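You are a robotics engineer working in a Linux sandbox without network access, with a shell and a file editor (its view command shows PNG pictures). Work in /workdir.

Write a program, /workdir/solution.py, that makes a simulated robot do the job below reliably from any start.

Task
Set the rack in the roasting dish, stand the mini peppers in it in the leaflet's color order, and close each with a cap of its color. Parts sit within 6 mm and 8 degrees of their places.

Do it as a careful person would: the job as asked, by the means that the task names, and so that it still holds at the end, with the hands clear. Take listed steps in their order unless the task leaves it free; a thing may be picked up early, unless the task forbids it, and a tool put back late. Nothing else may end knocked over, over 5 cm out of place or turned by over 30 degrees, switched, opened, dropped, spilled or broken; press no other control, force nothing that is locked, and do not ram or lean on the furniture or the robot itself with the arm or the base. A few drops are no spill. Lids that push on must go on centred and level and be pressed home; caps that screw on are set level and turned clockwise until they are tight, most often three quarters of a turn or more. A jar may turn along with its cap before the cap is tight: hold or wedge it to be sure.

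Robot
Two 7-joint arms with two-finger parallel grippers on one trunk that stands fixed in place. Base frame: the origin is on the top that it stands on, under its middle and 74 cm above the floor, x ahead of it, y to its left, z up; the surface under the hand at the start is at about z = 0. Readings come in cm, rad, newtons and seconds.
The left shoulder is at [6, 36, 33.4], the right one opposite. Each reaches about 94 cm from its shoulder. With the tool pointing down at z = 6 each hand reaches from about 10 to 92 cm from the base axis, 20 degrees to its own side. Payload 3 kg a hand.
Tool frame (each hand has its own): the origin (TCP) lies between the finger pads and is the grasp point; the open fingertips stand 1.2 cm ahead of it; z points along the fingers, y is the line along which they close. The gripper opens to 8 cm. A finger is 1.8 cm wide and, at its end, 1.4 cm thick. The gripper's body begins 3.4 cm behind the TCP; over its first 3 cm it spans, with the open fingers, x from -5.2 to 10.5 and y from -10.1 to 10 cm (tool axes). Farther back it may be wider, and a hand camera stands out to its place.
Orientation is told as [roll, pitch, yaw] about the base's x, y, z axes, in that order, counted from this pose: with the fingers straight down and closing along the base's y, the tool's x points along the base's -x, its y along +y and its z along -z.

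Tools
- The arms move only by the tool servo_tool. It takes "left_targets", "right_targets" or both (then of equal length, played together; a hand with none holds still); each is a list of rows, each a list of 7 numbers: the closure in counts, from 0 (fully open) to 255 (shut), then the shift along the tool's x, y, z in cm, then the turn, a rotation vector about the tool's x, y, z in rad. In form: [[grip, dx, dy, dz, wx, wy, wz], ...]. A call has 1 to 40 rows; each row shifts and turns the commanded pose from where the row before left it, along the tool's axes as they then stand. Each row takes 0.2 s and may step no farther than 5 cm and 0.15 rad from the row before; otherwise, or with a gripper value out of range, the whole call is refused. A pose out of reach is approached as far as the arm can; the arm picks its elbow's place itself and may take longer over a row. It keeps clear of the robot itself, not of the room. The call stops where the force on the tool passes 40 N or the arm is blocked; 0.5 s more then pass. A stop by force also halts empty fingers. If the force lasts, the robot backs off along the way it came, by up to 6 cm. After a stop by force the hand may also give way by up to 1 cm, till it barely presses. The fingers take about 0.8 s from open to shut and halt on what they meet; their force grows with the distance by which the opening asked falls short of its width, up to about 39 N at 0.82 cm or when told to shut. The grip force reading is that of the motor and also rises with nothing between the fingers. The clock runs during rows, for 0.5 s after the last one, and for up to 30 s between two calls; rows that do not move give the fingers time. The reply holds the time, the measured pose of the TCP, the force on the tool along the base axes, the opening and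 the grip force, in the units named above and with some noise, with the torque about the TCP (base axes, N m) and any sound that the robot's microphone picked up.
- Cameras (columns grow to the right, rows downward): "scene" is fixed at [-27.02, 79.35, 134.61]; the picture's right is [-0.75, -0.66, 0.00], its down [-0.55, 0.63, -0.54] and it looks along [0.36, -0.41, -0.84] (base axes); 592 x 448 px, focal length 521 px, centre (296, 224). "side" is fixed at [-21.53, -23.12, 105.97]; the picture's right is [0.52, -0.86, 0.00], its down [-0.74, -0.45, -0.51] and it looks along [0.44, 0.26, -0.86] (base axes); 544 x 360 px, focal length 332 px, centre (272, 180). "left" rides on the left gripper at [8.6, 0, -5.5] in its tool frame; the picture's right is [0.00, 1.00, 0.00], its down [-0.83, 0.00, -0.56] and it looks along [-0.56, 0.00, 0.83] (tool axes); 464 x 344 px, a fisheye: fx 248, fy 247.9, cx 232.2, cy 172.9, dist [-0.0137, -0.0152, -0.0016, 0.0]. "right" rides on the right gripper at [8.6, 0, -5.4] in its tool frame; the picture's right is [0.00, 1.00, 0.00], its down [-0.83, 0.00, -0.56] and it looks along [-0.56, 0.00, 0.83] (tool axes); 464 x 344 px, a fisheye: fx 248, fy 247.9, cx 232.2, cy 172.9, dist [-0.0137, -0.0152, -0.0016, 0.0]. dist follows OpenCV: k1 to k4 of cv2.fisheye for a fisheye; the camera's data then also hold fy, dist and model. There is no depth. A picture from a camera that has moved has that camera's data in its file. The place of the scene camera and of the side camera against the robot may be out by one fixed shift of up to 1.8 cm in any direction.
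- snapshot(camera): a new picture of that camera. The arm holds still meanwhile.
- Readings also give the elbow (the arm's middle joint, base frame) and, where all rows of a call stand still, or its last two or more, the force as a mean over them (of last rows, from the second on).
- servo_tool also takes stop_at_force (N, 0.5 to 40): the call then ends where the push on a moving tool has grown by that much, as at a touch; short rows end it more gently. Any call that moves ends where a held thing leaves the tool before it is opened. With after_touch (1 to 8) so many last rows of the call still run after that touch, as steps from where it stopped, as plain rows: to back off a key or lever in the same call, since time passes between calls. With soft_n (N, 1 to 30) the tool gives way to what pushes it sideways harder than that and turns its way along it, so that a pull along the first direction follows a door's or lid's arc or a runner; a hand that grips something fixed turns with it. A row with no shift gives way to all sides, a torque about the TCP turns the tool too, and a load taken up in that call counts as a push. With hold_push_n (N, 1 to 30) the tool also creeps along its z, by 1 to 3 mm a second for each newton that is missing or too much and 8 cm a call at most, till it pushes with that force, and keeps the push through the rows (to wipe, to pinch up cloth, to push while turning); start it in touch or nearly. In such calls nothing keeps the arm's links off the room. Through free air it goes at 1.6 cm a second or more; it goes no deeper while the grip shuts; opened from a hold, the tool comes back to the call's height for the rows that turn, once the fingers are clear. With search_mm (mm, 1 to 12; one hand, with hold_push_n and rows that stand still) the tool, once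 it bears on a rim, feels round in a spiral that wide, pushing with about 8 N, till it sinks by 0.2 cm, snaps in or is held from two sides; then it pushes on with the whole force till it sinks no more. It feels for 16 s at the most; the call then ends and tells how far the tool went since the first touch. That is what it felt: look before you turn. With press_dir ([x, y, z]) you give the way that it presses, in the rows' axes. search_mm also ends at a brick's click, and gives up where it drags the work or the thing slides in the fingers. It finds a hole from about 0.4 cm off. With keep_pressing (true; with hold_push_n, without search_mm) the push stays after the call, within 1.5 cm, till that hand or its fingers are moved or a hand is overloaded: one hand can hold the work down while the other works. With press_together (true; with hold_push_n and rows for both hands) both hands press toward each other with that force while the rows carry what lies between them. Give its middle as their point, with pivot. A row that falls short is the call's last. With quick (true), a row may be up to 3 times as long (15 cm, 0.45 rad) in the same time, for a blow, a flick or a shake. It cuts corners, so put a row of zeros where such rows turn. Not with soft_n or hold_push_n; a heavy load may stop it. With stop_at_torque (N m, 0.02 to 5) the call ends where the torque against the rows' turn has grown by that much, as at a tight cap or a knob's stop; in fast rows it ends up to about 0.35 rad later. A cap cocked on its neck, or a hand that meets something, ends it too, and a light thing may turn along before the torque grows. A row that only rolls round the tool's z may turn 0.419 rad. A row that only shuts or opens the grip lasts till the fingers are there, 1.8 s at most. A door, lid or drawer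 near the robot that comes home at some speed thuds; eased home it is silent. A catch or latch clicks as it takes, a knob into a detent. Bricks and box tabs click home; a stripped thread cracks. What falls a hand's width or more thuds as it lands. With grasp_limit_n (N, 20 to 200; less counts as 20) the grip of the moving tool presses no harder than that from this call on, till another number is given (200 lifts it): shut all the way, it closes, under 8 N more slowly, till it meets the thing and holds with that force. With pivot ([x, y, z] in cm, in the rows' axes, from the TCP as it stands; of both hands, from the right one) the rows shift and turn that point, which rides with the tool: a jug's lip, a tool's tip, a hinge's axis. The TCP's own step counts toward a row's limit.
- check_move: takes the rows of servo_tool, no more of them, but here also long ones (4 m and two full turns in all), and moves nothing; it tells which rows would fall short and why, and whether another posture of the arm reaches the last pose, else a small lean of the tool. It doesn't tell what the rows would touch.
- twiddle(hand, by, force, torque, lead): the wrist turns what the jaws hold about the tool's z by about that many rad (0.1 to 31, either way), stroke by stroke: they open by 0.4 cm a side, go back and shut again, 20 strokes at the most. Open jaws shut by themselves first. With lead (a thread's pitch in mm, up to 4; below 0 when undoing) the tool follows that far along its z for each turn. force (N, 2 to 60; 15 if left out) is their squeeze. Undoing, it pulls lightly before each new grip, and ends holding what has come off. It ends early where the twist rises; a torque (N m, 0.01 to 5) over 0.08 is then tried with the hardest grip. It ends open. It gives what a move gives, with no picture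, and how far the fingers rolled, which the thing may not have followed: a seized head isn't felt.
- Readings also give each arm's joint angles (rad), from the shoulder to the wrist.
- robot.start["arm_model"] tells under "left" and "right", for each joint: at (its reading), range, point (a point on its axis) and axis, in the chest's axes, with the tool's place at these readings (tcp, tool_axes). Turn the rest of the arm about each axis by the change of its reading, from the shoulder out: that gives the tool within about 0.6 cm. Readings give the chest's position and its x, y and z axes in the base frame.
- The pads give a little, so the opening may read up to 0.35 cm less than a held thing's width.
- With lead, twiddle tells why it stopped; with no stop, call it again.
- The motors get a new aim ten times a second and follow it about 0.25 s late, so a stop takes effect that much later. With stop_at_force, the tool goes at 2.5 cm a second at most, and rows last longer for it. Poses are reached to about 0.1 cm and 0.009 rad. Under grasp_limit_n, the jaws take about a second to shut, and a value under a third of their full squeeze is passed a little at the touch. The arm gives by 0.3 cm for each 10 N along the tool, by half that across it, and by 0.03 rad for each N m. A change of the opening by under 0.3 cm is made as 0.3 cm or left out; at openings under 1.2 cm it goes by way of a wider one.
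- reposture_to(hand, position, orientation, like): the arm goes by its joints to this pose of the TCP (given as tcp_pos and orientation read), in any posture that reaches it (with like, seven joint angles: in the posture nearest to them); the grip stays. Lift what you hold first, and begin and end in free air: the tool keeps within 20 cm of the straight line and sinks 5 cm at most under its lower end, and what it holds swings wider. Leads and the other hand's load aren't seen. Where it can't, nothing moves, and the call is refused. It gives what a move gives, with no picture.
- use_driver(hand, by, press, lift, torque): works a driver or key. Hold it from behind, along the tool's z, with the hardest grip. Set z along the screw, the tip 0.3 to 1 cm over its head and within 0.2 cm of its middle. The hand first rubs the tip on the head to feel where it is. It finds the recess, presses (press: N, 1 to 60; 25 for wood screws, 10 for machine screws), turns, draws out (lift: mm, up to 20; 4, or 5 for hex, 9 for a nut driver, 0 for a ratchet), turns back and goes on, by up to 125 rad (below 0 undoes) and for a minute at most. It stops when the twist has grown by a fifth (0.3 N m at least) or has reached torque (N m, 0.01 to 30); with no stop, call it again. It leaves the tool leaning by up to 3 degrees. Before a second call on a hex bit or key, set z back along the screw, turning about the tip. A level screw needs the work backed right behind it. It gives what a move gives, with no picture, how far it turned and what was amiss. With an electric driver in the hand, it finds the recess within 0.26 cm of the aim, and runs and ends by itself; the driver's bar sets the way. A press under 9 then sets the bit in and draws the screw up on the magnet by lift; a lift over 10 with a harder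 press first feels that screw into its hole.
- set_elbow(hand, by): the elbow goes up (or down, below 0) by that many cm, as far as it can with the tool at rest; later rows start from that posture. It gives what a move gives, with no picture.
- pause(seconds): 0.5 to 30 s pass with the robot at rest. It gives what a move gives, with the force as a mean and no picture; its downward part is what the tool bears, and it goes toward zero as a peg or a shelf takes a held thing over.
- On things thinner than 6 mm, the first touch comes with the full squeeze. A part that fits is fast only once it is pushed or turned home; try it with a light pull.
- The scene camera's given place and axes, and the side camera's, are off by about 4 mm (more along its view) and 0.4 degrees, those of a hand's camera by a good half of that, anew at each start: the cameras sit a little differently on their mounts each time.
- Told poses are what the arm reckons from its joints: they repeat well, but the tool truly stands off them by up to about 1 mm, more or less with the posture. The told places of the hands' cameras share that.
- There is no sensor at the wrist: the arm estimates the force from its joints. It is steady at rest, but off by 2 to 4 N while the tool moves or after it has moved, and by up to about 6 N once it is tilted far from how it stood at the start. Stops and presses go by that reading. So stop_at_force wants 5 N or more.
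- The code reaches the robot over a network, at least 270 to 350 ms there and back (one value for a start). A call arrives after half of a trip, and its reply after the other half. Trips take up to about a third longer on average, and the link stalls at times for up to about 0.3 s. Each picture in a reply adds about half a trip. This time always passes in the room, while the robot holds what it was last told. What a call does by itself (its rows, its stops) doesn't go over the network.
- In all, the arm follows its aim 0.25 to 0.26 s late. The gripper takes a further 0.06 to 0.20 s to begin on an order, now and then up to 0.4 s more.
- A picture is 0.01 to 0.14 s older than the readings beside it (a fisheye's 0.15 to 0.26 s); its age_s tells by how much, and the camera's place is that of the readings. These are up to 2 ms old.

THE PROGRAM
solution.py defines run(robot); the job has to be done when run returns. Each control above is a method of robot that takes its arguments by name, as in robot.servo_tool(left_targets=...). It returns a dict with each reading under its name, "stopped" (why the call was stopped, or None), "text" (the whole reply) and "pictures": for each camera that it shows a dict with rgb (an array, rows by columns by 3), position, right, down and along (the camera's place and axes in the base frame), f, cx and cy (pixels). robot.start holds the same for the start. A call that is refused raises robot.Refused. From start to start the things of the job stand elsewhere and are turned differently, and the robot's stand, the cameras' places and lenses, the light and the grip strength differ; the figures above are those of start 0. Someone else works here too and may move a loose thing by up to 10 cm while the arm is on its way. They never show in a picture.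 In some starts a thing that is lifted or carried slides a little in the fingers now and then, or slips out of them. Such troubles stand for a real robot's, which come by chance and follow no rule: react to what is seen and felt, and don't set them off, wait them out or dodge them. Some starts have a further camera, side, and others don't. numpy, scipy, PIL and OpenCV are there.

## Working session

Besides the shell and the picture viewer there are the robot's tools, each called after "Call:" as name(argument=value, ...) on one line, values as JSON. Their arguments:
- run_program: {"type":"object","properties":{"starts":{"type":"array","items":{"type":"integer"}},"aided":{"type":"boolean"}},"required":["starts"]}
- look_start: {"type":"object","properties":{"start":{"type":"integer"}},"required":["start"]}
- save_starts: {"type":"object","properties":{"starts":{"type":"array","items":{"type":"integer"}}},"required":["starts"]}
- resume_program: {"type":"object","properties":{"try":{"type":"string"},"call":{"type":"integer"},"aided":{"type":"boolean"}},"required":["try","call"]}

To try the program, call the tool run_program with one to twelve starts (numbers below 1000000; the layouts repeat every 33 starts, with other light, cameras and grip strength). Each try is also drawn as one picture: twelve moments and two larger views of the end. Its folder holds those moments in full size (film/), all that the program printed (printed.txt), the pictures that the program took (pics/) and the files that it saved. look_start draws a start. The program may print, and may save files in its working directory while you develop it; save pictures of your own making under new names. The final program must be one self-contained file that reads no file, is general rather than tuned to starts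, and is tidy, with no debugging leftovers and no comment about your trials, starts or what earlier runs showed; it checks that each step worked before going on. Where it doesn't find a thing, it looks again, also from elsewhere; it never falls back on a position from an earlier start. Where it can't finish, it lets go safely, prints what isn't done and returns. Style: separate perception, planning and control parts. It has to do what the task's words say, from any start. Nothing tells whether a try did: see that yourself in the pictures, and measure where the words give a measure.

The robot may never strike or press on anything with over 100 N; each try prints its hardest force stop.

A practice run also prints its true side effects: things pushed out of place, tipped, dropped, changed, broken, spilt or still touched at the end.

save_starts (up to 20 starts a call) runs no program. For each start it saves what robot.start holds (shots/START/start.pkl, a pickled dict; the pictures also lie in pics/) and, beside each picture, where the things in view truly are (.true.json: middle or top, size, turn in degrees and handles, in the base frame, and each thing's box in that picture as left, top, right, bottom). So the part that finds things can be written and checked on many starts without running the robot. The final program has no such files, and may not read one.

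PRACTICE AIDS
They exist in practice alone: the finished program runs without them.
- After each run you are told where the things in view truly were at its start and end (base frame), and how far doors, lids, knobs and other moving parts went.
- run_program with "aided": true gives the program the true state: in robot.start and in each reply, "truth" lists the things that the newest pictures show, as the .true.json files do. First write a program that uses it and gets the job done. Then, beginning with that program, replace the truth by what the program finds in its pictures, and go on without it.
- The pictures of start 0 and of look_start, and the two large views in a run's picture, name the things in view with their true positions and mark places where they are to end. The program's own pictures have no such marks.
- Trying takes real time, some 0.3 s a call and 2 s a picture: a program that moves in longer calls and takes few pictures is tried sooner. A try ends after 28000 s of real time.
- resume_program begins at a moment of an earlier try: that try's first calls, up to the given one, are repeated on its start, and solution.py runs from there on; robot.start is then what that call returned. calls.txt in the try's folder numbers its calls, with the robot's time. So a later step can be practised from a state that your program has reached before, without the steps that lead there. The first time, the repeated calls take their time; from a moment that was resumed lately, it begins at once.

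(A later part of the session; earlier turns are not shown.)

View /workdir/view/ends.png

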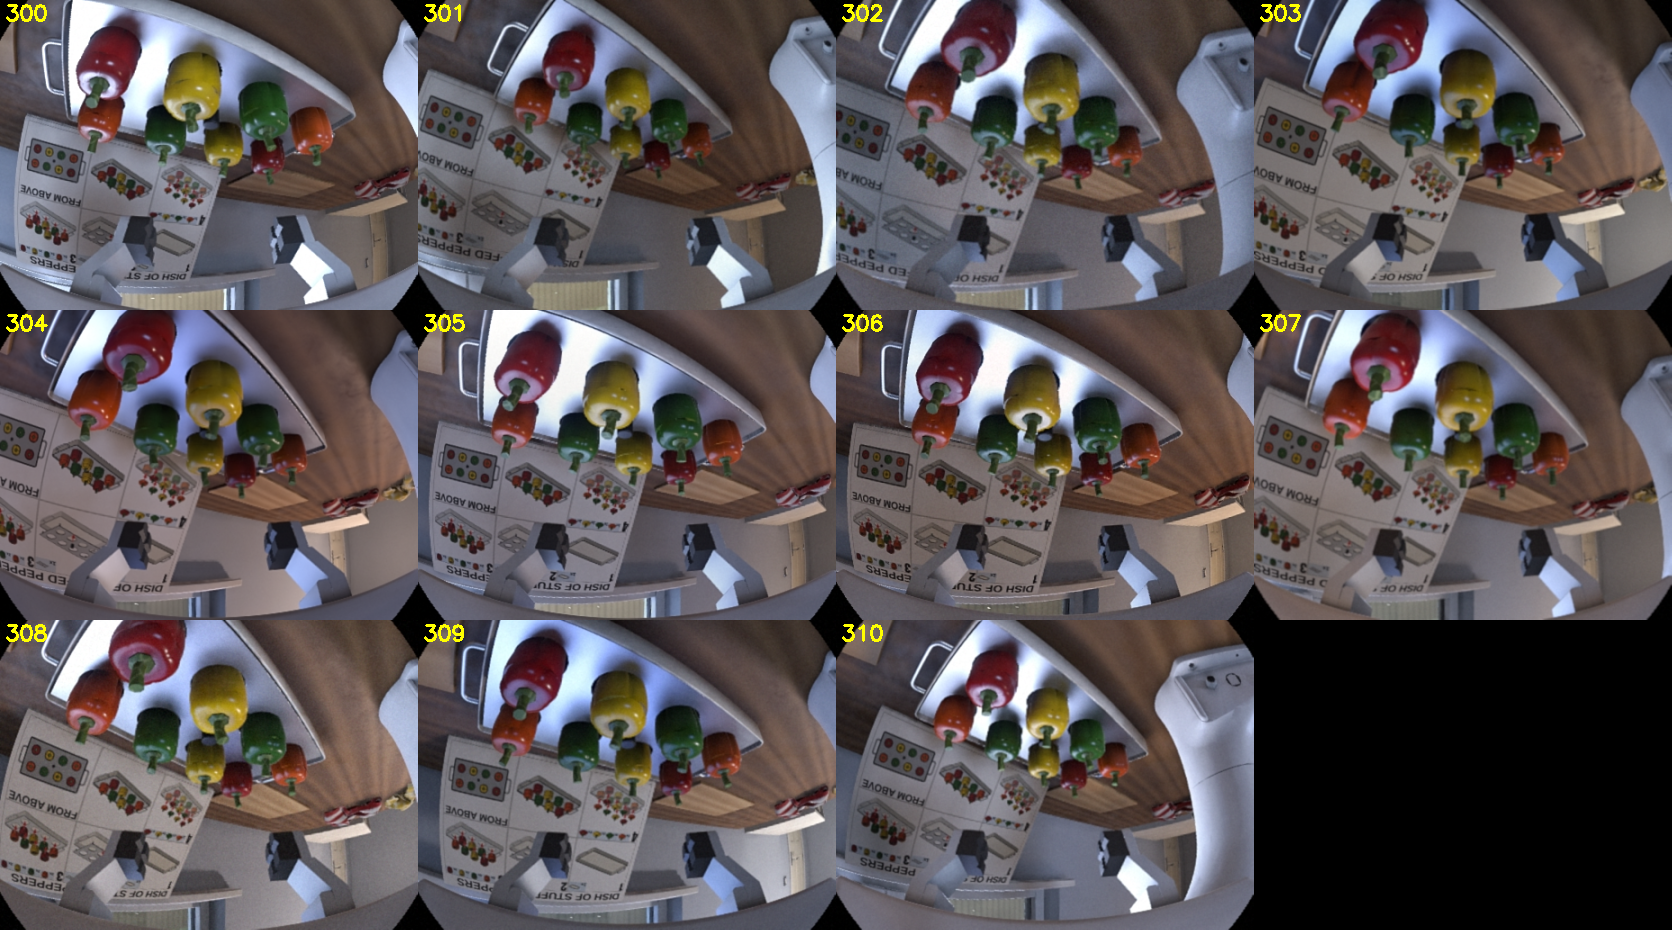

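Call:
run_program(starts=[311,312,313,314,315,316,317,318,319,320,321])

```text
start 311: the program ran to its end; ended at 757 s after 371 calls; force stops 0; side effects: none; picture: runs/040_start311/film.png
truly, at the start (base frame, cm): cream roasting dish middle [32.8, 18.1, 1.7], turned -90.0 degrees; steel pepper rack middle [27.4, 61.2, 2.5], turned -92.0 degrees; red mini pepper middle [21.9, -17.6, 3.8], turned 92.0 degrees; red pepper cap middle [51.9, 54.6, 2.9], turned -90.0 degrees; yellow mini pepper middle [29.8, -10.5, 3.8], turned -176.0 degrees; yellow pepper cap middle [44.0, 46.9, 2.9], turned -50.0 degrees; green mini pepper middle [44.3, -34.8, 2.3], turned -92.0 degrees; green pepper cap middle [44.0, 70.2, 2.9], turned -10.0 degrees; orange mini pepper middle [17.8, -24.6, 2.8], turned 178.0 degrees; orange pepper cap middle [51.9, 62.4, 2.9], turned 30.0 degrees; orange mini pepper middle [33.3, -18.5, 3.8], turned 10.0 degrees; orange pepper cap middle [57.6, 45.6, 2.3], turned -20.0 degrees; green mini pepper middle [14.8, -13.7, 2.8], turned 94.0 degrees; green pepper cap middle [44.0, 54.6, 2.9], turned 110.0 degrees; yellow mini pepper middle [27.5, -36.4, 3.8], turned -169.0 degrees; yellow pepper cap middle [54.8, 76.3, 2.1], turned 75.0 degrees
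truly, at the end (base frame, cm): cream roasting dish middle [32.8, 18.1, 1.7], turned -90.0 degrees; steel pepper rack middle [32.5, 18.4, 2.9], turned -90.0 degrees; red mini pepper middle [28.3, 6.3, 3.2], turned 25.0 degrees; red pepper cap middle [37.0, 30.4, 7.3], turned -109.0 degrees; yellow mini pepper middle [28.3, 14.6, 3.2], turned -96.0 degrees; yellow pepper cap middle [28.4, 14.5, 7.3], turned -158.0 degrees; green mini pepper middle [28.3, 22.2, 3.2], turned 15.0 degrees; green pepper cap middle [28.2, 22.4, 7.3], turned -133.0 degrees; orange mini pepper middle [28.1, 30.2, 3.2], turned -136.0 degrees; orange pepper cap middle [28.1, 30.4, 7.3], turned 137.0 degrees; orange mini pepper middle [36.7, 6.7, 3.2], turned 29.0 degrees; orange pepper cap middle [36.7, 6.5, 7.3], turned 167.0 degrees; green mini pepper middle [36.7, 14.5, 3.2], turned 96.0 degrees; green pepper cap middle [36.6, 14.5, 7.3], turned 90.0 degrees; yellow mini pepper middle [36.8, 22.6, 3.2], turned 178.0 degrees; yellow pepper cap middle [36.9, 22.5, 7.3], turned -20.0 degrees
Trying again: the red pepper could not be set down there.
The job is done.

start 312: the program ran to its end; ended at 684 s after 333 calls; force stops 0; side effects: none; picture: runs/040_start312/film.png
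truly, at the start (base frame, cm): cream roasting dish middle [32.5, 18.9, 1.7], turned -87.0 degrees; steel pepper rack middle [27.2, 62.4, 2.5], turned -89.0 degrees; red mini pepper middle [24.7, -18.5, 3.8], turned -90.0 degrees; red pepper cap middle [56.5, 50.8, 2.9], turned 0.0 degrees; yellow mini pepper middle [35.7, -10.0, 3.8], turned -12.0 degrees; yellow pepper cap middle [46.1, 46.6, 2.9], turned -50.0 degrees; green mini pepper middle [43.0, -34.4, 2.3], turned -87.0 degrees; green pepper cap middle [44.8, 73.8, 2.9], turned -167.0 degrees; orange mini pepper middle [23.2, -10.0, 3.8], turned 89.0 degrees; orange pepper cap middle [58.0, 61.4, 2.9], turned 113.0 degrees; orange mini pepper middle [36.8, -17.9, 3.8], turned 58.0 degrees; orange pepper cap middle [54.7, 44.1, 2.9], turned 93.0 degrees; green mini pepper middle [15.6, -11.1, 2.8], turned 80.0 degrees; green pepper cap middle [46.2, 54.3, 2.9], turned 110.0 degrees; yellow mini pepper middle [23.4, -34.9, 3.8], turned 52.0 degrees; yellow pepper cap middle [57.3, 72.3, 2.9], turned -91.0 degrees
truly, at the end (base frame, cm): cream roasting dish middle [32.5, 18.9, 1.7], turned -87.0 degrees; steel pepper rack middle [32.6, 18.8, 2.9], turned -87.0 degrees; red mini pepper middle [36.1, 31.1, 3.2], turned 82.0 degrees; red pepper cap middle [28.8, 6.7, 7.3], turned -55.0 degrees; yellow mini pepper middle [28.4, 14.7, 3.2], turned -68.0 degrees; yellow pepper cap middle [36.8, 22.9, 7.3], turned -143.0 degrees; green mini pepper middle [27.8, 22.6, 3.2], turned 92.0 degrees; green pepper cap middle [27.9, 22.5, 7.3], turned 72.0 degrees; orange mini pepper middle [37.5, 6.9, 3.2], turned 103.0 degrees; orange pepper cap middle [37.4, 7.0, 7.3], turned 75.0 degrees; orange mini pepper middle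 [27.4, 30.7, 3.2], turned 64.0 degrees; orange pepper cap middle [27.6, 30.7, 7.3], turned 36.0 degrees; green mini pepper middle [37.1, 15.0, 3.2], turned 2.0 degrees; green pepper cap middle [37.0, 15.1, 7.3], turned 65.0 degrees; yellow mini pepper middle [36.8, 22.9, 3.2], turned 54.0 degrees; yellow pepper cap middle [28.4, 14.7, 7.3], turned 75.0 degrees
Trying again: the fingers closed to 0.0 cm on the red pepper.
The job is done.

start 313: the program ran to its end; ended at 685 s after 342 calls; force stops 0; side effects: none; picture: runs/040_start313/film.png
truly, at the start (base frame, cm): cream roasting dish middle [26.9, 24.4, 1.7], turned -87.0 degrees; steel pepper rack middle [23.1, 63.6, 2.5], turned -92.0 degrees; red mini pepper middle [10.2, -3.9, 2.8], turned 137.0 degrees; red pepper cap middle [50.2, 60.3, 2.9], turned -4.0 degrees; yellow mini pepper middle [29.3, -1.2, 3.8], turned -14.0 degrees; yellow pepper cap middle [41.0, 52.9, 2.9], turned -48.0 degrees; green mini pepper middle [29.4, -32.4, 3.8], turned 69.0 degrees; green pepper cap middle [40.3, 76.2, 2.9], turned -8.0 degrees; orange mini pepper middle [9.9, -18.5, 2.8], turned -81.0 degrees; orange pepper cap middle [51.1, 69.0, 2.9], turned -100.0 degrees; orange mini pepper middle [33.4, -9.8, 3.8], turned 87.0 degrees; orange pepper cap middle [48.9, 53.2, 2.9], turned 72.0 degrees; green mini pepper middle [20.2, -4.7, 3.8], turned 36.0 degrees; green pepper cap middle [40.8, 60.7, 2.9], turned 112.0 degrees; yellow mini pepper middle [20.5, -28.7, 3.8], turned 61.0 degrees; yellow pepper cap middle [49.8, 79.2, 2.9], turned -132.0 degrees
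truly, at the end (base frame, cm): cream roasting dish middle [26.9, 24.4, 1.7], turned -87.0 degrees; steel pepper rack middle [26.8, 24.4, 2.9], turned -88.0 degrees; red mini pepper middle [22.9, 12.4, 3.2], turned 101.0 degrees; red pepper cap middle [23.0, 12.3, 7.3], turned -102.0 degrees; yellow mini pepper middle [31.2, 28.8, 3.2], turned 46.0 degrees; yellow pepper cap middle [31.1, 28.6, 7.3], turned -67.0 degrees; green mini pepper middle [31.4, 20.6, 3.2], turned 10.0 degrees; green pepper cap middle [31.4, 20.5, 7.3], turned -156.0 degrees; orange mini pepper middle [31.7, 12.5, 3.2], turned -140.0 degrees; orange pepper cap middle [21.9, 36.1, 7.3], turned -176.0 degrees; orange mini pepper middle [22.0, 36.0, 3.2], turned -134.0 degrees; orange pepper cap middle [31.7, 12.6, 7.3], turned 5.0 degrees; green mini pepper middle [22.3, 28.1, 3.2], turned -72.0 degrees; green pepper cap middle [22.3, 28.1, 7.3], turned -48.0 degrees; yellow mini pepper middle [22.8, 20.2, 3.2], turned -67.0 degrees; yellow pepper cap middle [22.9, 20.2, 7.3], turned 114.0 degrees
The job is done.

start 314: the program ran to its end; ended at 814 s after 403 calls; force stops 0; side effects: none; picture: runs/040_start314/film.png
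truly, at the start (base frame, cm): cream roasting dish middle [26.3, 19.6, 1.7], turned -94.0 degrees; steel pepper rack middle [23.0, 60.3, 2.5], turned -93.0 degrees; red mini pepper middle [66.6, -25.8, 2.3], turned 155.0 degrees; red pepper cap middle [46.9, 54.6, 2.9], turned -90.0 degrees; yellow mini pepper middle [32.4, -12.6, 3.8], turned -84.0 degrees; yellow pepper cap middle [39.0, 46.9, 2.9], turned -50.0 degrees; green mini pepper middle [31.4, -39.4, 3.8], turned 56.0 degrees; green pepper cap middle [38.5, 76.4, 2.1], turned -148.0 degrees; orange mini pepper middle [29.2, -16.6, 3.3], turned -102.0 degrees; orange pepper cap middle [46.9, 62.4, 2.9], turned 30.0 degrees; orange mini pepper middle [33.2, -21.1, 3.8], turned -44.0 degrees; orange pepper cap middle [52.8, 46.8, 2.1], turned 109.0 degrees; green mini pepper middle [18.8, -10.1, 3.8], turned 49.0 degrees; green pepper cap middle [39.0, 54.6, 2.9], turned 110.0 degrees; yellow mini pepper middle [19.6, -36.1, 3.8], turned 52.0 degrees; yellow pepper cap middle [48.3, 76.0, 2.4], turned -131.0 degrees
truly, at the end (base frame, cm): cream roasting dish middle [26.3, 19.6, 1.7], turned -94.0 degrees; steel pepper rack middle [26.3, 19.7, 2.9], turned -94.0 degrees; red mini pepper middle [21.3, 8.1, 3.2], turned 31.0 degrees; red pepper cap middle [31.2, 31.4, 7.3], turned -128.0 degrees; yellow mini pepper middle [30.7, 23.5, 3.2], turned -99.0 degrees; yellow pepper cap middle [21.6, 16.2, 7.3], turned -145.0 degrees; green mini pepper middle [30.3, 15.6, 3.2], turned 68.0 degrees; green pepper cap middle [22.2, 24.1, 7.3], turned 108.0 degrees; orange mini pepper middle [29.7, 7.6, 3.2], turned -153.0 degrees; orange pepper cap middle [22.8, 32.2, 7.3], turned -64.0 degrees; orange mini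 pepper middle [22.9, 32.0, 3.2], turned -36.0 degrees; orange pepper cap middle [29.7, 7.6, 7.3], turned 66.0 degrees; green mini pepper middle [22.3, 24.0, 3.2], turned -42.0 degrees; green pepper cap middle [30.3, 15.5, 7.3], turned 33.0 degrees; yellow mini pepper middle [21.5, 16.2, 3.2], turned 44.0 degrees; yellow pepper cap middle [30.9, 23.5, 7.3], turned -98.0 degrees
Trying again: the fingers closed to 0.0 cm on the orange pepper.
The job is done.

start 315: the program ran to its end; ended at 925 s after 441 calls; force stops 0; side effects: none; picture: runs/040_start315/film.png
truly, at the start (base frame, cm): cream roasting dish middle [31.4, 18.1, 1.7], turned -93.0 degrees; steel pepper rack middle [27.6, 60.1, 2.5], turned -92.0 degrees; red mini pepper middle [24.7, -18.5, 3.8], turned -90.0 degrees; red pepper cap middle [54.6, 57.0, 2.9], turned -88.0 degrees; yellow mini pepper middle [44.7, -11.8, 2.3], turned -97.0 degrees; yellow pepper cap middle [47.0, 48.9, 2.9], turned -48.0 degrees; green mini pepper middle [44.7, -33.7, 2.3], turned 85.0 degrees; green pepper cap middle [46.0, 72.2, 2.9], turned -8.0 degrees; orange mini pepper middle [23.4, -26.2, 3.8], turned -77.0 degrees; orange pepper cap middle [54.3, 64.8, 2.9], turned 32.0 degrees; orange mini pepper middle [33.3, -18.5, 3.8], turned 10.0 degrees; orange pepper cap middle [57.1, 47.0, 2.9], turned -51.0 degrees; green mini pepper middle [14.9, -12.2, 2.8], turned 169.0 degrees; green pepper cap middle [46.7, 56.7, 2.9], turned 112.0 degrees; yellow mini pepper middle [24.0, -37.0, 3.8], turned 117.0 degrees; yellow pepper cap middle [55.1, 76.1, 2.9], turned 53.0 degrees
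truly, at the end (base frame, cm): cream roasting dish middle [31.4, 18.1, 1.7], turned -93.0 degrees; steel pepper rack middle [31.4, 17.9, 2.9], turned -92.0 degrees; red mini pepper middle [36.1, 29.8, 3.2], turned -15.0 degrees; red pepper cap middle [26.6, 6.2, 7.3], turned 94.0 degrees; yellow mini pepper middle [35.7, 21.7, 3.2], turned 37.0 degrees; yellow pepper cap middle [35.8, 21.8, 7.3], turned 100.0 degrees; green mini pepper middle [27.2, 22.1, 3.2], turned 116.0 degrees; green pepper cap middle [35.3, 13.8, 7.3], turned -104.0 degrees; orange mini pepper middle [27.7, 30.3, 3.2], turned -137.0 degrees; orange pepper cap middle [27.5, 30.2, 7.3], turned -94.0 degrees; orange mini pepper middle [35.0, 5.6, 3.2], turned -3.0 degrees; orange pepper cap middle [35.0, 5.6, 7.3], turned -114.0 degrees; green mini pepper middle [35.3, 13.9, 3.2], turned 67.0 degrees; green pepper cap middle [27.2, 22.1, 7.3], turned 25.0 degrees; yellow mini pepper middle [26.9, 13.9, 3.2], turned 92.0 degrees; yellow pepper cap middle [26.8, 13.9, 7.3], turned -47.0 degrees
Trying again: the green pepper slipped out of the fingers.
Trying again: the yellow pepper slipped out of the fingers.
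The job is done.

start 316: the program ran to its end; ended at 772 s after 387 calls; force stops 0; side effects: none; picture: runs/040_start316/film.png
truly, at the start (base frame, cm): cream roasting dish middle [30.6, 7.1, 1.7], turned -95.0 degrees; steel pepper rack middle [28.0, 50.4, 2.5], turned -91.0 degrees; red mini pepper middle [17.7, -42.5, 2.8], turned -170.0 degrees; red pepper cap middle [51.6, 46.0, 2.9], turned -91.0 degrees; yellow mini pepper middle [36.9, -19.4, 3.8], turned -35.0 degrees; yellow pepper cap middle [43.6, 38.3, 2.9], turned -51.0 degrees; green mini pepper middle [25.5, -39.0, 3.8], turned -5.0 degrees; green pepper cap middle [43.4, 67.6, 2.3], turned 80.0 degrees; orange mini pepper middle [14.9, -24.2, 2.8], turned 75.0 degrees; orange pepper cap middle [57.5, 54.7, 2.3], turned 170.0 degrees; orange mini pepper middle [30.8, -51.5, 2.8], turned 139.0 degrees; orange pepper cap middle [54.8, 36.9, 2.9], turned 47.0 degrees; green mini pepper middle [24.2, -26.3, 3.8], turned -13.0 degrees; green pepper cap middle [43.7, 46.1, 2.9], turned 109.0 degrees; yellow mini pepper middle [13.8, -52.4, 2.3], turned 113.0 degrees; yellow pepper cap middle [57.9, 64.2, 2.1], turned 66.0 degrees
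truly, at the end (base frame, cm): cream roasting dish middle [30.6, 7.1, 1.7], turned -95.0 degrees; steel pepper rack middle [30.7, 7.0, 2.9], turned -94.0 degrees; red mini pepper middle [35.7, 18.5, 3.2], turned 151.0 degrees; red pepper cap middle [35.6, 18.6, 7.3], turned 27.0 degrees; yellow mini pepper middle [26.1, 3.4, 3.2], turned 6.0 degrees; yellow pepper cap middle [25.9, 3.3, 7.3], turned -116.0 degrees; green mini pepper middle [26.5, 11.2, 3.2], turned -98.0 degrees; green pepper cap middle [34.6, 2.6, 7.3], turned -90.0 degrees; orange mini pepper middle [27.2, 19.3, 3.2], turned 21.0 degrees; orange pepper cap middle [33.7, -5.5, 7.3], turned 83.0 degrees; orange mini pepper middle [33.9, -5.5, 3.2], turned 169.0 degrees; orange pepper cap middle [27.2, 19.5, 7.3], turned 14.0 degrees; green mini pepper middle [34.7, 2.7, 3.2], turned -30.0 degrees; green pepper cap middle [26.6, 11.3, 7.3], turned -26.0 degrees; yellow mini pepper middle [35.2, 10.7, 3.2], turned 58.0 degrees; yellow pepper cap middle [35.2, 10.6, 7.3], turned -109.0 degrees
Trying again: a finger touched something on its way to the orange pepper.
The job is done.

start 317: the program ran to its end; ended at 752 s after 374 calls; force stops 0; side effects: none; picture: runs/040_start317/film.png
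truly, at the start (base frame, cm): cream roasting dish middle [27.1, 23.4, 1.7], turned -89.0 degrees; steel pepper rack middle [23.0, 64.9, 2.5], turned -92.0 degrees; red mini pepper middle [19.7, -13.4, 3.8], turned -88.0 degrees; red pepper cap middle [46.9, 59.6, 2.9], turned -90.0 degrees; yellow mini pepper middle [30.0, -9.8, 3.8], turned -117.0 degrees; yellow pepper cap middle [39.0, 51.9, 2.9], turned -50.0 degrees; green mini pepper middle [40.4, -28.1, 2.3], turned 105.0 degrees; green pepper cap middle [39.0, 77.5, 2.9], turned 112.0 degrees; orange mini pepper middle [12.6, -12.8, 2.8], turned 10.0 degrees; orange pepper cap middle [52.7, 67.3, 2.3], turned 95.0 degrees; orange mini pepper middle [32.9, -19.4, 3.8], turned -91.0 degrees; orange pepper cap middle [46.9, 51.9, 2.9], turned 70.0 degrees; green mini pepper middle [16.8, -3.5, 3.8], turned -31.0 degrees; green pepper cap middle [39.0, 59.6, 2.9], turned 110.0 degrees; yellow mini pepper middle [20.8, -40.7, 2.3], turned 8.0 degrees; yellow pepper cap middle [52.6, 77.2, 2.3], turned -16.0 degrees
truly, at the end (base frame, cm): cream roasting dish middle [27.1, 23.4, 1.7], turned -89.0 degrees; steel pepper rack middle [27.1, 23.4, 2.9], turned -89.0 degrees; red mini pepper middle [31.0, 35.3, 3.2], turned 178.0 degrees; red pepper cap middle [30.9, 35.4, 7.3], turned 176.0 degrees; yellow mini pepper middle [22.8, 19.4, 3.2], turned -139.0 degrees; yellow pepper cap middle [22.8, 19.2, 7.3], turned -145.0 degrees; green mini pepper middle [31.3, 19.3, 3.2], turned 123.0 degrees; green pepper cap middle [22.7, 27.0, 7.3], turned -44.0 degrees; orange mini pepper middle [22.7, 35.3, 3.2], turned -27.0 degrees; orange pepper cap middle [22.6, 35.2, 7.3], turned -90.0 degrees; orange mini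 pepper middle [31.5, 11.2, 3.2], turned -132.0 degrees; orange pepper cap middle [31.5, 11.3, 7.3], turned 27.0 degrees; green mini pepper middle [22.7, 27.1, 3.2], turned -135.0 degrees; green pepper cap middle [31.3, 19.2, 7.3], turned 38.0 degrees; yellow mini pepper middle [31.2, 27.5, 3.2], turned 44.0 degrees; yellow pepper cap middle [31.1, 27.4, 7.3], turned 148.0 degrees
Trying again: the green pepper can't be taken as it lies.
Trying again: the red pepper need not go there after all.
The job is done.

start 318: the program ran to its end; ended at 688 s after 342 calls; force stops 0; side effects: none; picture: runs/040_start318/film.png
truly, at the start (base frame, cm): cream roasting dish middle [30.6, 17.0, 1.7], turned -94.0 degrees; steel pepper rack middle [28.9, 57.1, 2.5], turned -90.0 degrees; red mini pepper middle [16.4, -22.9, 2.8], turned 77.0 degrees; red pepper cap middle [52.0, 54.6, 2.9], turned -90.0 degrees; yellow mini pepper middle [36.6, -10.6, 3.8], turned -11.0 degrees; yellow pepper cap middle [44.0, 46.9, 2.9], turned -50.0 degrees; green mini pepper middle [33.7, -37.5, 3.8], turned 93.0 degrees; green pepper cap middle [44.8, 73.5, 2.9], turned 11.0 degrees; orange mini pepper middle [14.9, -15.3, 2.8], turned 99.0 degrees; orange pepper cap middle [57.8, 61.0, 2.1], turned 6.0 degrees; orange mini pepper middle [33.3, -18.5, 3.8], turned 10.0 degrees; orange pepper cap middle [52.0, 46.9, 2.9], turned 70.0 degrees; green mini pepper middle [24.7, -19.2, 3.8], turned -4.0 degrees; green pepper cap middle [44.0, 54.6, 2.9], turned 110.0 degrees; yellow mini pepper middle [20.1, -36.5, 3.8], turned -131.0 degrees; yellow pepper cap middle [57.8, 73.7, 2.3], turned -62.0 degrees
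truly, at the end (base frame, cm): cream roasting dish middle [30.6, 17.0, 1.7], turned -94.0 degrees; steel pepper rack middle [30.4, 17.1, 2.9], turned -94.0 degrees; red mini pepper middle [35.6, 28.6, 3.2], turned 76.0 degrees; red pepper cap middle [25.2, 5.2, 7.3], turned -134.0 degrees; yellow mini pepper middle [35.1, 20.5, 3.2], turned 10.0 degrees; yellow pepper cap middle [25.8, 13.3, 7.3], turned -37.0 degrees; green mini pepper middle [26.5, 21.4, 3.2], turned 74.0 degrees; green pepper cap middle [26.6, 21.4, 7.3], turned -76.0 degrees; orange mini pepper middle [27.0, 29.1, 3.2], turned 27.0 degrees; orange pepper cap middle [27.1, 29.1, 7.3], turned 171.0 degrees; orange mini pepper middle [34.0, 4.8, 3.2], turned -15.0 degrees; orange pepper cap middle [34.1, 4.8, 7.3], turned 9.0 degrees; green mini pepper middle [34.5, 12.6, 3.2], turned -81.0 degrees; green pepper cap middle [34.6, 12.7, 7.3], turned 95.0 degrees; yellow mini pepper middle [25.7, 13.2, 3.2], turned -141.0 degrees; yellow pepper cap middle [35.0, 20.5, 7.3], turned 169.0 degrees
Trying again: the fingers closed to 0.0 cm on the steel rack.
The job is done.

start 319: the program ran to its end; ended at 773 s after 376 calls; force stops 0; side effects: none; picture: runs/040_start319/film.png
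truly, at the start (base frame, cm): cream roasting dish middle [33.2, 18.8, 1.7], turned -91.0 degrees; steel pepper rack middle [27.0, 59.4, 2.5], turned -90.0 degrees; red mini pepper middle [25.2, -26.6, 3.8], turned 94.0 degrees; red pepper cap middle [49.2, 73.8, 2.9], turned 169.0 degrees; yellow mini pepper middle [36.0, -12.6, 3.8], turned 18.0 degrees; yellow pepper cap middle [48.6, 45.5, 2.9], turned -110.0 degrees; green mini pepper middle [34.5, -39.8, 3.8], turned -114.0 degrees; green pepper cap middle [42.4, 73.2, 2.9], turned -88.0 degrees; orange mini pepper middle [15.9, -27.6, 2.8], turned 111.0 degrees; orange pepper cap middle [57.8, 57.7, 2.3], turned -132.0 degrees; orange mini pepper middle [34.1, -20.6, 3.8], turned 8.0 degrees; orange pepper cap middle [57.6, 44.9, 2.3], turned -11.0 degrees; green mini pepper middle [15.4, -17.2, 2.8], turned 34.0 degrees; green pepper cap middle [44.2, 54.1, 2.9], turned 109.0 degrees; yellow mini pepper middle [20.6, -37.9, 3.8], turned 157.0 degrees; yellow pepper cap middle [58.1, 72.9, 2.3], turned -19.0 degrees
truly, at the end (base frame, cm): cream roasting dish middle [33.2, 18.8, 1.7], turned -91.0 degrees; steel pepper rack middle [33.2, 18.8, 2.9], turned -91.0 degrees; red mini pepper middle [28.6, 7.1, 3.2], turned 74.0 degrees; red pepper cap middle [28.6, 7.0, 7.3], turned 30.0 degrees; yellow mini pepper middle [37.5, 22.7, 3.2], turned 40.0 degrees; yellow pepper cap middle [28.7, 14.9, 7.3], turned -115.0 degrees; green mini pepper middle [37.3, 14.9, 3.2], turned -102.0 degrees; green pepper cap middle [37.3, 14.8, 7.3], turned 121.0 degrees; orange mini pepper middle [37.0, 6.9, 3.2], turned 31.0 degrees; orange pepper cap middle [29.2, 30.9, 7.3], turned 28.0 degrees; orange mini pepper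 middle [29.1, 31.0, 3.2], turned 12.0 degrees; orange pepper cap middle [37.2, 7.0, 7.3], turned -43.0 degrees; green mini pepper middle [28.9, 22.8, 3.2], turned 5.0 degrees; green pepper cap middle [28.9, 23.0, 7.3], turned 54.0 degrees; yellow mini pepper middle [28.6, 14.9, 3.2], turned 144.0 degrees; yellow pepper cap middle [37.7, 22.7, 7.3], turned 145.0 degrees
Trying again: the fingers closed to 0.0 cm on the red pepper.
The job is done.

start 320: the program ran to its end; ended at 755 s after 366 calls; force stops 0; side effects: none; picture: runs/040_start320/film.png
truly, at the start (base frame, cm): cream roasting dish middle [30.5, 18.0, 1.7], turned -89.0 degrees; steel pepper rack middle [27.2, 59.2, 2.5], turned -86.0 degrees; red mini pepper middle [14.9, -16.9, 2.8], turned 62.0 degrees; red pepper cap middle [51.9, 54.6, 2.9], turned -90.0 degrees; yellow mini pepper middle [33.3, -10.5, 3.8], turned -65.0 degrees; yellow pepper cap middle [44.0, 46.9, 2.9], turned -50.0 degrees; green mini pepper middle [31.0, -45.8, 2.3], turned 20.0 degrees; green pepper cap middle [42.6, 71.7, 2.9], turned 51.0 degrees; orange mini pepper middle [24.7, -26.5, 3.8], turned -15.0 degrees; orange pepper cap middle [51.9, 62.4, 2.9], turned 30.0 degrees; orange mini pepper middle [33.3, -18.5, 3.8], turned 10.0 degrees; orange pepper cap middle [54.8, 43.7, 2.9], turned 147.0 degrees; green mini pepper middle [25.2, -7.2, 3.8], turned -159.0 degrees; green pepper cap middle [44.0, 54.6, 2.9], turned 110.0 degrees; yellow mini pepper middle [21.5, -36.4, 3.8], turned -63.0 degrees; yellow pepper cap middle [54.9, 76.3, 2.1], turned -135.0 degrees
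truly, at the end (base frame, cm): cream roasting dish middle [30.5, 18.0, 1.7], turned -89.0 degrees; steel pepper rack middle [30.4, 18.0, 2.9], turned -89.0 degrees; red mini pepper middle [34.6, 30.2, 3.2], turned 48.0 degrees; red pepper cap middle [26.2, 5.7, 7.3], turned 33.0 degrees; yellow mini pepper middle [26.4, 14.0, 3.2], turned -95.0 degrees; yellow pepper cap middle [26.3, 13.9, 7.3], turned -163.0 degrees; green mini pepper middle [34.8, 14.1, 3.2], turned -15.0 degrees; green pepper cap middle [25.9, 21.9, 7.3], turned -40.0 degrees; orange mini pepper middle [26.0, 29.8, 3.2], turned -79.0 degrees; orange pepper cap middle [35.2, 6.1, 7.3], turned -59.0 degrees; orange mini pepper middle [35.0, 6.0, 3.2], turned 36.0 degrees; orange pepper cap middle [26.0, 29.9, 7.3], turned 10.0 degrees; green mini pepper middle [26.0, 21.8, 3.2], turned -126.0 degrees; green pepper cap middle [34.9, 14.1, 7.3], turned 12.0 degrees; yellow mini pepper middle [34.4, 22.1, 3.2], turned 170.0 degrees; yellow pepper cap middle [34.6, 22.1, 7.3], turned -59.0 degrees
Trying again: the green pepper could not be set down there.
The job is done.

start 321: the program ran to its end; ended at 722 s after 356 calls; force stops 0; side effects: none; picture: runs/040_start321/film.png
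truly, at the start (base frame, cm): cream roasting dish middle [30.4, 17.1, 1.7], turned -88.0 degrees; steel pepper rack middle [28.2, 62.2, 2.5], turned -99.0 degrees; red mini pepper middle [15.0, -26.7, 2.8], turned 104.0 degrees; red pepper cap middle [55.1, 54.9, 2.9], turned -96.0 degrees; yellow mini pepper middle [33.1, -9.9, 3.8], turned -39.0 degrees; yellow pepper cap middle [46.4, 48.0, 2.9], turned -56.0 degrees; green mini pepper middle [37.3, -46.4, 2.3], turned -168.0 degrees; green pepper cap middle [48.3, 73.5, 2.9], turned 5.0 degrees; orange mini pepper middle [23.9, -24.6, 3.8], turned 171.0 degrees; orange pepper cap middle [55.9, 62.6, 2.9], turned 24.0 degrees; orange mini pepper middle [32.4, -19.9, 3.8], turned 159.0 degrees; orange pepper cap middle [56.7, 47.5, 2.9], turned 14.0 degrees; green mini pepper middle [16.0, -12.9, 2.8], turned 21.0 degrees; green pepper cap middle [47.2, 55.7, 2.9], turned 104.0 degrees; yellow mini pepper middle [27.5, -37.7, 3.8], turned -12.0 degrees; yellow pepper cap middle [56.7, 70.3, 2.9], turned 144.0 degrees
truly, at the end (base frame, cm): cream roasting dish middle [30.4, 17.1, 1.7], turned -88.0 degrees; steel pepper rack middle [30.3, 17.0, 2.9], turned -88.0 degrees; red mini pepper middle [26.7, 5.1, 3.2], turned -82.0 degrees; red pepper cap middle [26.7, 5.2, 7.3], turned 65.0 degrees; yellow mini pepper middle [26.2, 12.8, 3.2], turned -34.0 degrees; yellow pepper cap middle [26.3, 12.9, 7.3], turned 136.0 degrees; green mini pepper middle [35.0, 13.1, 3.2], turned 89.0 degrees; green pepper cap middle [25.9, 21.0, 7.3], turned -1.0 degrees; orange mini pepper middle [25.6, 29.0, 3.2], turned 121.0 degrees; orange pepper cap middle [25.6, 29.1, 7.3], turned -131.0 degrees; orange mini pepper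 middle [34.9, 5.2, 3.2], turned -174.0 degrees; orange pepper cap middle [35.0, 5.2, 7.3], turned 34.0 degrees; green mini pepper middle [25.8, 21.0, 3.2], turned -65.0 degrees; green pepper cap middle [34.9, 13.2, 7.3], turned 48.0 degrees; yellow mini pepper middle [34.6, 21.1, 3.2], turned 59.0 degrees; yellow pepper cap middle [34.8, 21.2, 7.3], turned -79.0 degrees
The job is done.
```

```bash
cd /workdir && wc -l src/* && cat src/80_job.py
```

```text
   121 src/00_head.py
   193 src/10_model.py
   199 src/20_view.py
   229 src/25_things.py
   380 src/30_parts.py
   174 src/35_eyes.py
   139 src/40_arm.py
   125 src/45_solids.py
   159 src/50_plan.py
   344 src/60_transfer.py
    81 src/70_control.py
   481 src/80_job.py
  2625 total
# ----------------------------------------------------------------------------------------------
# The job
# ----------------------------------------------------------------------------------------------

OVERVIEWS = ((36, -28), (38, 18), (38, 62))
SEARCH_SPOTS = ((22, -8), (24, -40), (52, -38), (50, -10), (20, 20), (24, 60), (54, 56), (46, 76), (40, 36))
TOUCH, STRIDE, PATIENCE = 8.0, 1.3, 20
SQUEEZE = {RACK: 40, PEPPER: 20, CAP: 20}


@dataclass
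class Load:
    """A part in a hand, with its pose in the tool's frame."""
    pick: Stop
    part: Part
    in_tool: np.ndarray
    width: float

    @property
    def hand(self):
        return self.pick.hand


class Job:
    """Looks, plans and moves in turn, always going on from what the pictures last showed."""

    def __init__(self, robot):
        self.control, self.world = Control(robot), World()
        self.arms = self.control.arms
        self.mounts = {hand: np.eye(4) for hand in HANDS}
        self.casts = {hand: [] for hand in HANDS}       # the colour cast of each picture so far
        self.shunned = {hand: [] for hand in HANDS}     # postures from which something failed
        self.rests, self.recent, self.load = {}, [], None
        self.last_spot = None                           # of the part in work
        self.unfound = {PEPPER: 0, CAP: 0}              # how many the last search has missed
        self.approved = False                           # by a last look at the filled dish
        self.rng = np.random.default_rng(0)

    # Moving about ------------------------------------------------------------------------------

    def holds(self, hand):
        return self.load is not None and self.load.hand == hand

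    def holds_rack(self):
        return self.load is not None and self.load.part.shape is RACK

    def carried(self):
        return replace(self.load.part, pose=self.control.tool(self.load.hand) @ self.load.in_tool)

    def space(self, hand):
        solids = world_solids(self.world)
        if self.load and not self.holds(hand):
            solids += part_solids(self.carried())
        return Space(self.arms, hand, self.control.postures(), solids)

    def spheres(self, hand):
        spheres = hand_balls(self.control.gap(hand))
        if self.holds(hand):
            return np.vstack([spheres, placed(self.load.in_tool, part_balls(self.load.part.shape))])
        return spheres

    def planner(self):
        return Planner(self.arms, self.control.postures(), self.rests, self.shunned)

    def go(self, hand, goal):
        """Take the arm to a posture along a free path."""
        barred = []
        level = 0.35 if self.holds(hand) and self.holds_rack() else None
        for _ in range(5):
            space = self.space(hand)
            if travel(space.q, goal) < 0.05:
                return
            path = space.route(goal, self.spheres(hand), self.rng, barred, level)
            if path is None:
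                break
            for q in path:
                if not self.stride_to(hand, q):
                    barred.append((self.control.postures()[hand], q))
                    break
            if space.arm.akin(self.control.postures()[hand], goal):
                return
        self.shunned[hand].append(goal)
        raise NoWay(f"the {hand} arm found no free way")

    def stride_to(self, hand, goal):
        """Go straight to a posture, in strides too short for the robot to pick a way of its own."""
        start = self.control.postures()[hand]
        for q in np.linspace(start, goal, 2 + int(np.abs(goal - start).max() / STRIDE))[1:]:
            before = self.control.postures()[hand]
            if not self.control.repose(hand, q):
                return False
            self.check_move(hand, before)
            if not self.arms[hand].akin(self.control.postures()[hand], q):
                return False
        return True

    def make_room_for(self, hand):
        other = other_hand(hand)
        if other in self.rests and not self.holds(other):
            self.go(other, self.rests[other])

    def slide(self, hand, goal):
        before = self.control.postures()[hand]
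        self.control.slide(hand, goal)
        self.check_move(hand, before)

    def lift(self, stop):
        self.slide(stop.hand, raised(self.control.tool(stop.hand), stop.rise))

    def check_move(self, hand, before):
        """After a bump, go back to where the move began and keep away from there."""
        bumped, arm = self.control.bumped(), self.arms[hand]
        if bumped:
            arm.bumps.append(arm.link_balls(self.control.postures()[hand])[0])
            self.control.repose(hand, before)
        self.check_load()
        if bumped:
            raise NoWay(f"the {hand} arm met something")

    def check_load(self):
        if self.load is None:
            return
        if not self.control.lost_hold() and self.control.gap(self.load.hand) > 0.5 * self.load.width:
            return
        hand, part = self.load.hand, self.carried()
        self.load, self.recent, self.last_spot = None, [], part.centre[:2]
        self.control.open(hand)
        if part.shape is RACK:
            self.world.rack = flat_pose(*part.centre[:2], yaw_of(part.pose))
            self.world.doubts |= {"dish", "rack"}
        raise StepFailed(f"the {part} slipped out of the fingers")

    # Looking -----------------------------------------------------------------------------------

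    def picture(self, hand):
        """A picture from where the hand is; it also shows how the hand holds its load."""
        control, load = self.control, self.load
        screens = screen_solids(self.arms, hand, control.postures())
        if self.world.leaflet is not None:
            screens += leaflet_solids(self.world.leaflet)
        view = View(control.picture(hand), hand, control.tool(hand), control.gap(hand), self.mounts[hand],
                    screens, self.casts[hand])
        self.casts[hand].append(view.cast)
        if self.holds(hand):
            seen = find_in_hand(self.world, view, self.carried())
            load.part = seen
            if seen.score > 0.5:
                load.in_tool = np.linalg.inv(view.tool) @ seen.pose
        if load:
            mark_carried(view, self.carried())
        return view

    def take_in(self, view, dish_confirmed=True):
        update_parts(self.world, view, self.recent, dish_confirmed)
        self.recent = self.recent[-3:] + [view]

    def look(self, hand):
        self.study(self.picture(hand))

    def study(self, view):
        """Update the world by a new picture, and clear up any doubt that it raises."""
        dish_confirmed = update_furnishings(self.world, view)
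        if not self.world.doubts:
            self.take_in(view, dish_confirmed)
        self.clear_up()

    def clear_up(self):
        """Find the dish and the rack anew, from above, if they may have been moved."""
        world = self.world
        if world.doubts and self.holds_rack():
            self.go(self.load.hand, self.load.pick.hover)
        for name in sorted(world.doubts):
            find_again = find_dish_again if name == "dish" else find_rack_again
            for heading, distance in ((0.0, 34), (0.7, 34), (-0.7, 42), (0.0, 34)):
                hand = self.aim(getattr(world, name)[:3, 3], distance, slant=0.2, heading=heading)
                view = hand and self.picture(hand)
                if view and find_again(world, view):
                    self.take_in(view)
                    break
                self.recent = []
            world.doubts.remove(name)

    def lookers(self, point):
        """The hands that could look at a point, the handiest first."""
        if self.load:
            return [other_hand(self.load.hand) if self.holds_rack() else self.load.hand]
        return sorted(HANDS, key=lambda hand: abs(np.linalg.norm(self.arms[hand].shoulder[:2] - point[:2]) - 30))

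    def aim(self, target, distance, hands=None, **options):
        """Bring a hand's camera to bear on a point. Gives that hand, or None."""
        target = np.array(target, float)
        for hand in hands or self.lookers(target):
            self.make_room_for(hand)
            for q in self.space(hand).lookouts(target, distance, self.spheres(hand), **options):
                with suppress(NoWay):
                    self.go(hand, q)
                    return hand
        return None

    def look_at(self, target, distance, **options):
        hand = self.aim(target, distance, **options)
        if hand:
            self.look(hand)

    # Getting to know the table -----------------------------------------------------------------

    def survey(self):
        views = self.find_furnishings()
        self.rests = {hand: self.space(hand).rest(self.world.corner) for hand in HANDS}
        self.read_leaflet()
        for hand in self.lookers(self.world.rack[:3, 3])[::-1]:
            views += self.calibrate(hand)
        for view in views:
            remount([view], self.mounts[view.hand])
            view.screens += leaflet_solids(self.world.leaflet)
            self.take_in(view)
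        for _, board in self.world.boards:
            for heading in (-0.7, 0.7):
                self.look_at(board[:3, 3], 32, slant=0.35, heading=heading)

    def find_furnishings(self):
        world, views = self.world, []
        for count, spot in enumerate(OVERVIEWS + SEARCH_SPOTS, 1):
            hand = self.aim((*spot, 0), 42, ["left" if spot[1] > 0 else "right"], slant=0.2, heading=0.0)
            views += [self.picture(hand)] if hand else []
            if count >= len(OVERVIEWS):
                find_furnishings(world, views)
                found = all(T is not None for T in (world.rack, world.dish, world.leaflet))
                if found and (len(world.boards) == len(BOARD_HALVES) or count > 6):
                    return views
        raise StepFailed("the dish, the rack or the leaflet is not to be seen")

    def calibrate(self, hand):
        """Find how the hand's camera sits, from pictures of the dish with the hand turned."""
        for _ in range(3):
            views = [self.picture(hand) for heading in (-1.4, 0.0, 1.4)
                     if self.aim(self.world.dish[:3, 3], 30, [hand], slant=0.1, heading=heading)]
            if len(views) < 2:
                break
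            find_dish_again(self.world, views[1])
            mount, dish = calibrate(views, self.world.dish)
            if min(support(DISH_EDGES, [view], dish) for view in views) > GOOD_SUPPORT:
                self.mounts[hand], self.world.dish = mount, dish
                return views
        return []

    def read_leaflet(self):
        for across, distance in ((-12, 24), (-12, 18), (0, 32), (10, 24)):
            hand = self.aim(apply(self.world.leaflet, [on_sheet(across, 7.0)])[0], distance, HANDS[::-1],
                            slant=0.6, heading=yaw_of(self.world.leaflet))
            self.world.order = hand and read_order(self.picture(hand), self.world.leaflet)
            if self.world.order:
                return
        raise StepFailed("the leaflet's colour order can't be read")

    def search(self, shape):
        """Look round the table, first where the last part was, until every open hole has its part."""
        heading = self.rng.uniform(-0.8, 0.8)
        spots = sorted((self.world.dish[:2, 3], *OVERVIEWS, *SEARCH_SPOTS),
                       key=lambda spot: np.linalg.norm(spot - self.last_spot))
        for spot in (self.last_spot, *spots):
            self.look_at((*spot, 0), 34, slant=0.15, heading=heading)
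            for part in list(self.world.parts):
                if not part.proven and np.linalg.norm(part.centre[:2] - spot) < 25.0 and self.world.missing(shape):
                    self.make_sure_of(part)
            if not self.world.missing(shape):
                return

    def is_fresh(self, part):
        return part in self.world.parts and any(view in part.views for view in self.recent[-3:])

    def look_closely_at(self, part):
        self.look_at(part.centre, 22, slant=0.45, away_from=part.views[-1].eye if part.views else None)

    def make_sure_of(self, part):
        """Look at a part from close by and from another side, unless it has just been seen well."""
        if part in self.world.parts and not (self.is_fresh(part) and len(part.views) > 1 and part.score > GOOD_MATCH):
            self.look_closely_at(part)

    # Carrying ----------------------------------------------------------------------------------

    def is_above(self, stop):
        return self.arms[stop.hand].akin(self.control.postures()[stop.hand], stop.hover, HOVER_PLAY)

    def hover_over(self, stop):
        self.make_room_for(stop.hand)
        self.go(stop.hand, stop.hover)
        if not self.load:
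            self.control.open(stop.hand, stop.gap)
        self.look(stop.hand)

    def line_up(self, transfer, goals):
        """Go over the part and look, until the hand is above the grip that is planned for what it saw."""
        part = transfer.part
        for attempt in range(4):
            self.hover_over(transfer.pick)
            if part.shape is RACK:
                part = self.world.rack_part()
            elif attempt == 0:
                self.make_sure_of(part)
            if part.shape is not RACK and not self.is_fresh(part):
                raise StepFailed(f"the {part} is not where it was")
            pick, transfer = transfer.pick, self.planner().transfer(self.world, part, goals(part), [transfer.pick.hand])
            if transfer is None:
                self.shunned[pick.hand].append(pick.hover)
                raise StepFailed(f"the {part} can't be taken as it lies")
            if self.is_above(transfer.pick):
                return transfer
        raise StepFailed(f"no steady way to take the {part} was found")

    def take(self, transfer):
        pick, part, control = transfer.pick, transfer.part, self.control
        hand = pick.hand
        control.open(hand, pick.gap)
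        self.slide(hand, raised(pick.tool, min(pick.rise, HOVER - 3)))
        if control.lower(hand, pick.tool, TOUCH) > 0.35:
            self.back_off(transfer, f"a finger touched something on its way to the {part}")
        gap = control.close(hand, SQUEEZE[part.shape])
        in_tool = pick.skew @ np.linalg.inv(control.tool(hand)) @ part.pose
        endwise = in_tool[1, 2]     # if so, one pad sinks into the pepper's mouth
        if not -0.7 - 0.7 * abs(endwise) < gap - transfer.width < 0.3:
            self.back_off(transfer, f"the fingers closed to {gap:.1f} cm on the {part}")
        sunk = (transfer.width - gap) * endwise
        in_tool[1, 3] += sunk / 2 - apply(in_tool, [part.shape.middle * UP])[0, 1]
        self.load, self.recent = Load(pick, part, in_tool, gap + 2 * abs(sunk)), []
        self.world = self.world.without(part)
        self.lift(pick)

    def back_off(self, transfer, reason):
        pick = transfer.pick
        self.control.open(pick.hand, pick.gap)
        self.lift(pick)
        self.shunned[pick.hand].append(pick.hover)
        self.recent = []
        if transfer.part.shape is RACK:
            self.world.doubts.add("rack")
        self.look(pick.hand)
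        raise StepFailed(reason)

    def plan_place(self, goals):
        load = self.load
        return self.planner().place(self.world, load.hand, load.part, np.linalg.inv(load.in_tool), load.width, goals)

    def put(self, goals):
        """Carry the load over one of its goals(part), look, set it down and let go."""
        hand, control, looked = self.load.hand, self.control, False
        for _ in range(8):
            place = self.plan_place(goals(self.load.part))
            if place is None:
                break
            if not (looked and self.is_above(place)):
                with suppress(NoWay):
                    self.hover_over(place)
                    if self.holds_rack():
                        self.look_at(self.world.dish[:3, 3], 34, slant=0.8)
                    looked = True
                continue
            end = raised(place.tool, 0.3 if on_a_pepper(self.load.part.shape, place.part_pose) else -0.05)
            self.slide(hand, raised(end, HOVER - 2))
            short = control.lower(hand, end, TOUCH)
            self.check_load()
            if short < 0.4:
                return self.release(place)
            self.slide(hand, raised(place.tool, HOVER))
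            self.shunned[hand].append(place.hover)
            if self.holds_rack():
                self.world.doubts.add("dish")
            looked = False
        raise StepFailed(f"the {self.load.part} could not be set down there")

    def release(self, stop):
        """Let go, draw up and see that the part has stayed behind."""
        load, part = self.load, replace(self.carried(), views=[], score=GOOD_MATCH, proven=True)
        self.control.open(load.hand, stop.gap)
        self.load, self.recent, self.last_spot = None, [], part.centre[:2]
        if part.shape is RACK:
            level = DISH_FLOOR * within(self.world.dish, (2.0, 2.0), part.centre)
            self.world.rack = flat_pose(*part.pose[:2, 3], yaw_of(part.pose), level)
        else:
            pepper = self.world.pepper_under(part)
            part.pose = atop(pepper) if pepper else part.pose
            self.world.parts.append(part)
        self.lift(stop)
        view = self.picture(load.hand)
        if clings(self.world, view, replace(part, pose=view.tool @ load.in_tool)):
            if self.control.close(load.hand, SQUEEZE[part.shape]) > 0.5 * load.width:
                self.load, self.world = load, self.world.without(part)
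                raise StepFailed(f"the {part} clung to a finger")
            self.control.open(load.hand, stop.gap)
        self.study(view)

    def put_aside(self):
        """Set the load down on a free spot, or else back where it came from."""
        part = self.carried()
        for upright in () if part.shape is RACK else (True, False):
            for goals in set_down_poses(self.world, part, self.arms, part.centre, upright):
                if self.plan_place(goals):
                    return self.put(lambda _: goals)
        hand, pick = self.load.hand, self.load.pick
        self.make_room_for(hand)
        self.go(hand, pick.hover)
        self.control.lower(hand, pick.tool, TOUCH)
        return self.release(pick)

    # The steps ---------------------------------------------------------------------------------

    def carry_out(self, move):
        def goals(part):
            poses = move.goals(self.world, part)
            if poses is None:
                raise StepFailed(f"the {part} need not go there after all")
            return poses

        self.last_spot = move.transfer.part.centre[:2]
        self.take(self.line_up(move.transfer, goals))
        if self.holds_rack():
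            self.look(self.load.hand)
        self.put(goals)

    def step(self):
        self.clear_up()
        shape = self.world.next_shape()
        if self.load:
            return self.put_aside()
        if not self.world.undone():
            return self.inspect()
        if shape is not RACK:
            if self.world.missing(shape) > self.unfound[shape] or not self.world.loose(shape):
                self.search(shape)
            self.unfound[shape] = self.world.missing(shape)
        move = self.planner().next_move(self.world)
        if move is None:
            for part in self.world.loose(shape):
                self.look_closely_at(part)
            raise StepFailed(f"no {shape.name} can be brought to its place")
        return self.carry_out(move)

    def inspect(self):
        """Check the filled dish from low down, where a cocked cap shows best, and from above."""
        views = []
        for slant, heading in ((1.0, -0.6), (1.0, 0.6), (0.3, 0.0)):
            hand = self.aim(self.world.dish[:3, 3] + 5 * UP, 25, slant=slant, heading=heading)
            views += [self.picture(hand)] if hand else []
        if views:
            self.study(views[-1])
            check_caps(self.world, views)
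        self.approved = not self.world.undone()

    def work(self):
        self.survey()
        fewest, idle, told = len(self.world.undone()), 0, None
        while not self.approved and idle < PATIENCE:
            try:
                self.step()
            except StepFailed as reason:
                if str(reason) != told:
                    told = str(reason)
                    print(f"Trying again: {told}.")
            left = len(self.world.undone())
            fewest, idle = (left, 0) if left < fewest else (fewest, idle + 1)

    def stand_back(self):
        """Put down what is still held, and draw both arms clear."""
        for _ in range(3):
            with suppress(StepFailed):
                if self.load:
                    self.put_aside()
                for hand in self.rests:
                    self.go(hand, self.rests[hand])
                return


def run(robot):
    job = Job(robot)
    try:
        job.work()
    except StepFailed as reason:
        print(f"Giving up: {reason}.")
    job.stand_back()
    undone = job.world.undone()
    print(f"Not in place: {', '.join(undone)}." if undone else "The job is done.")
```

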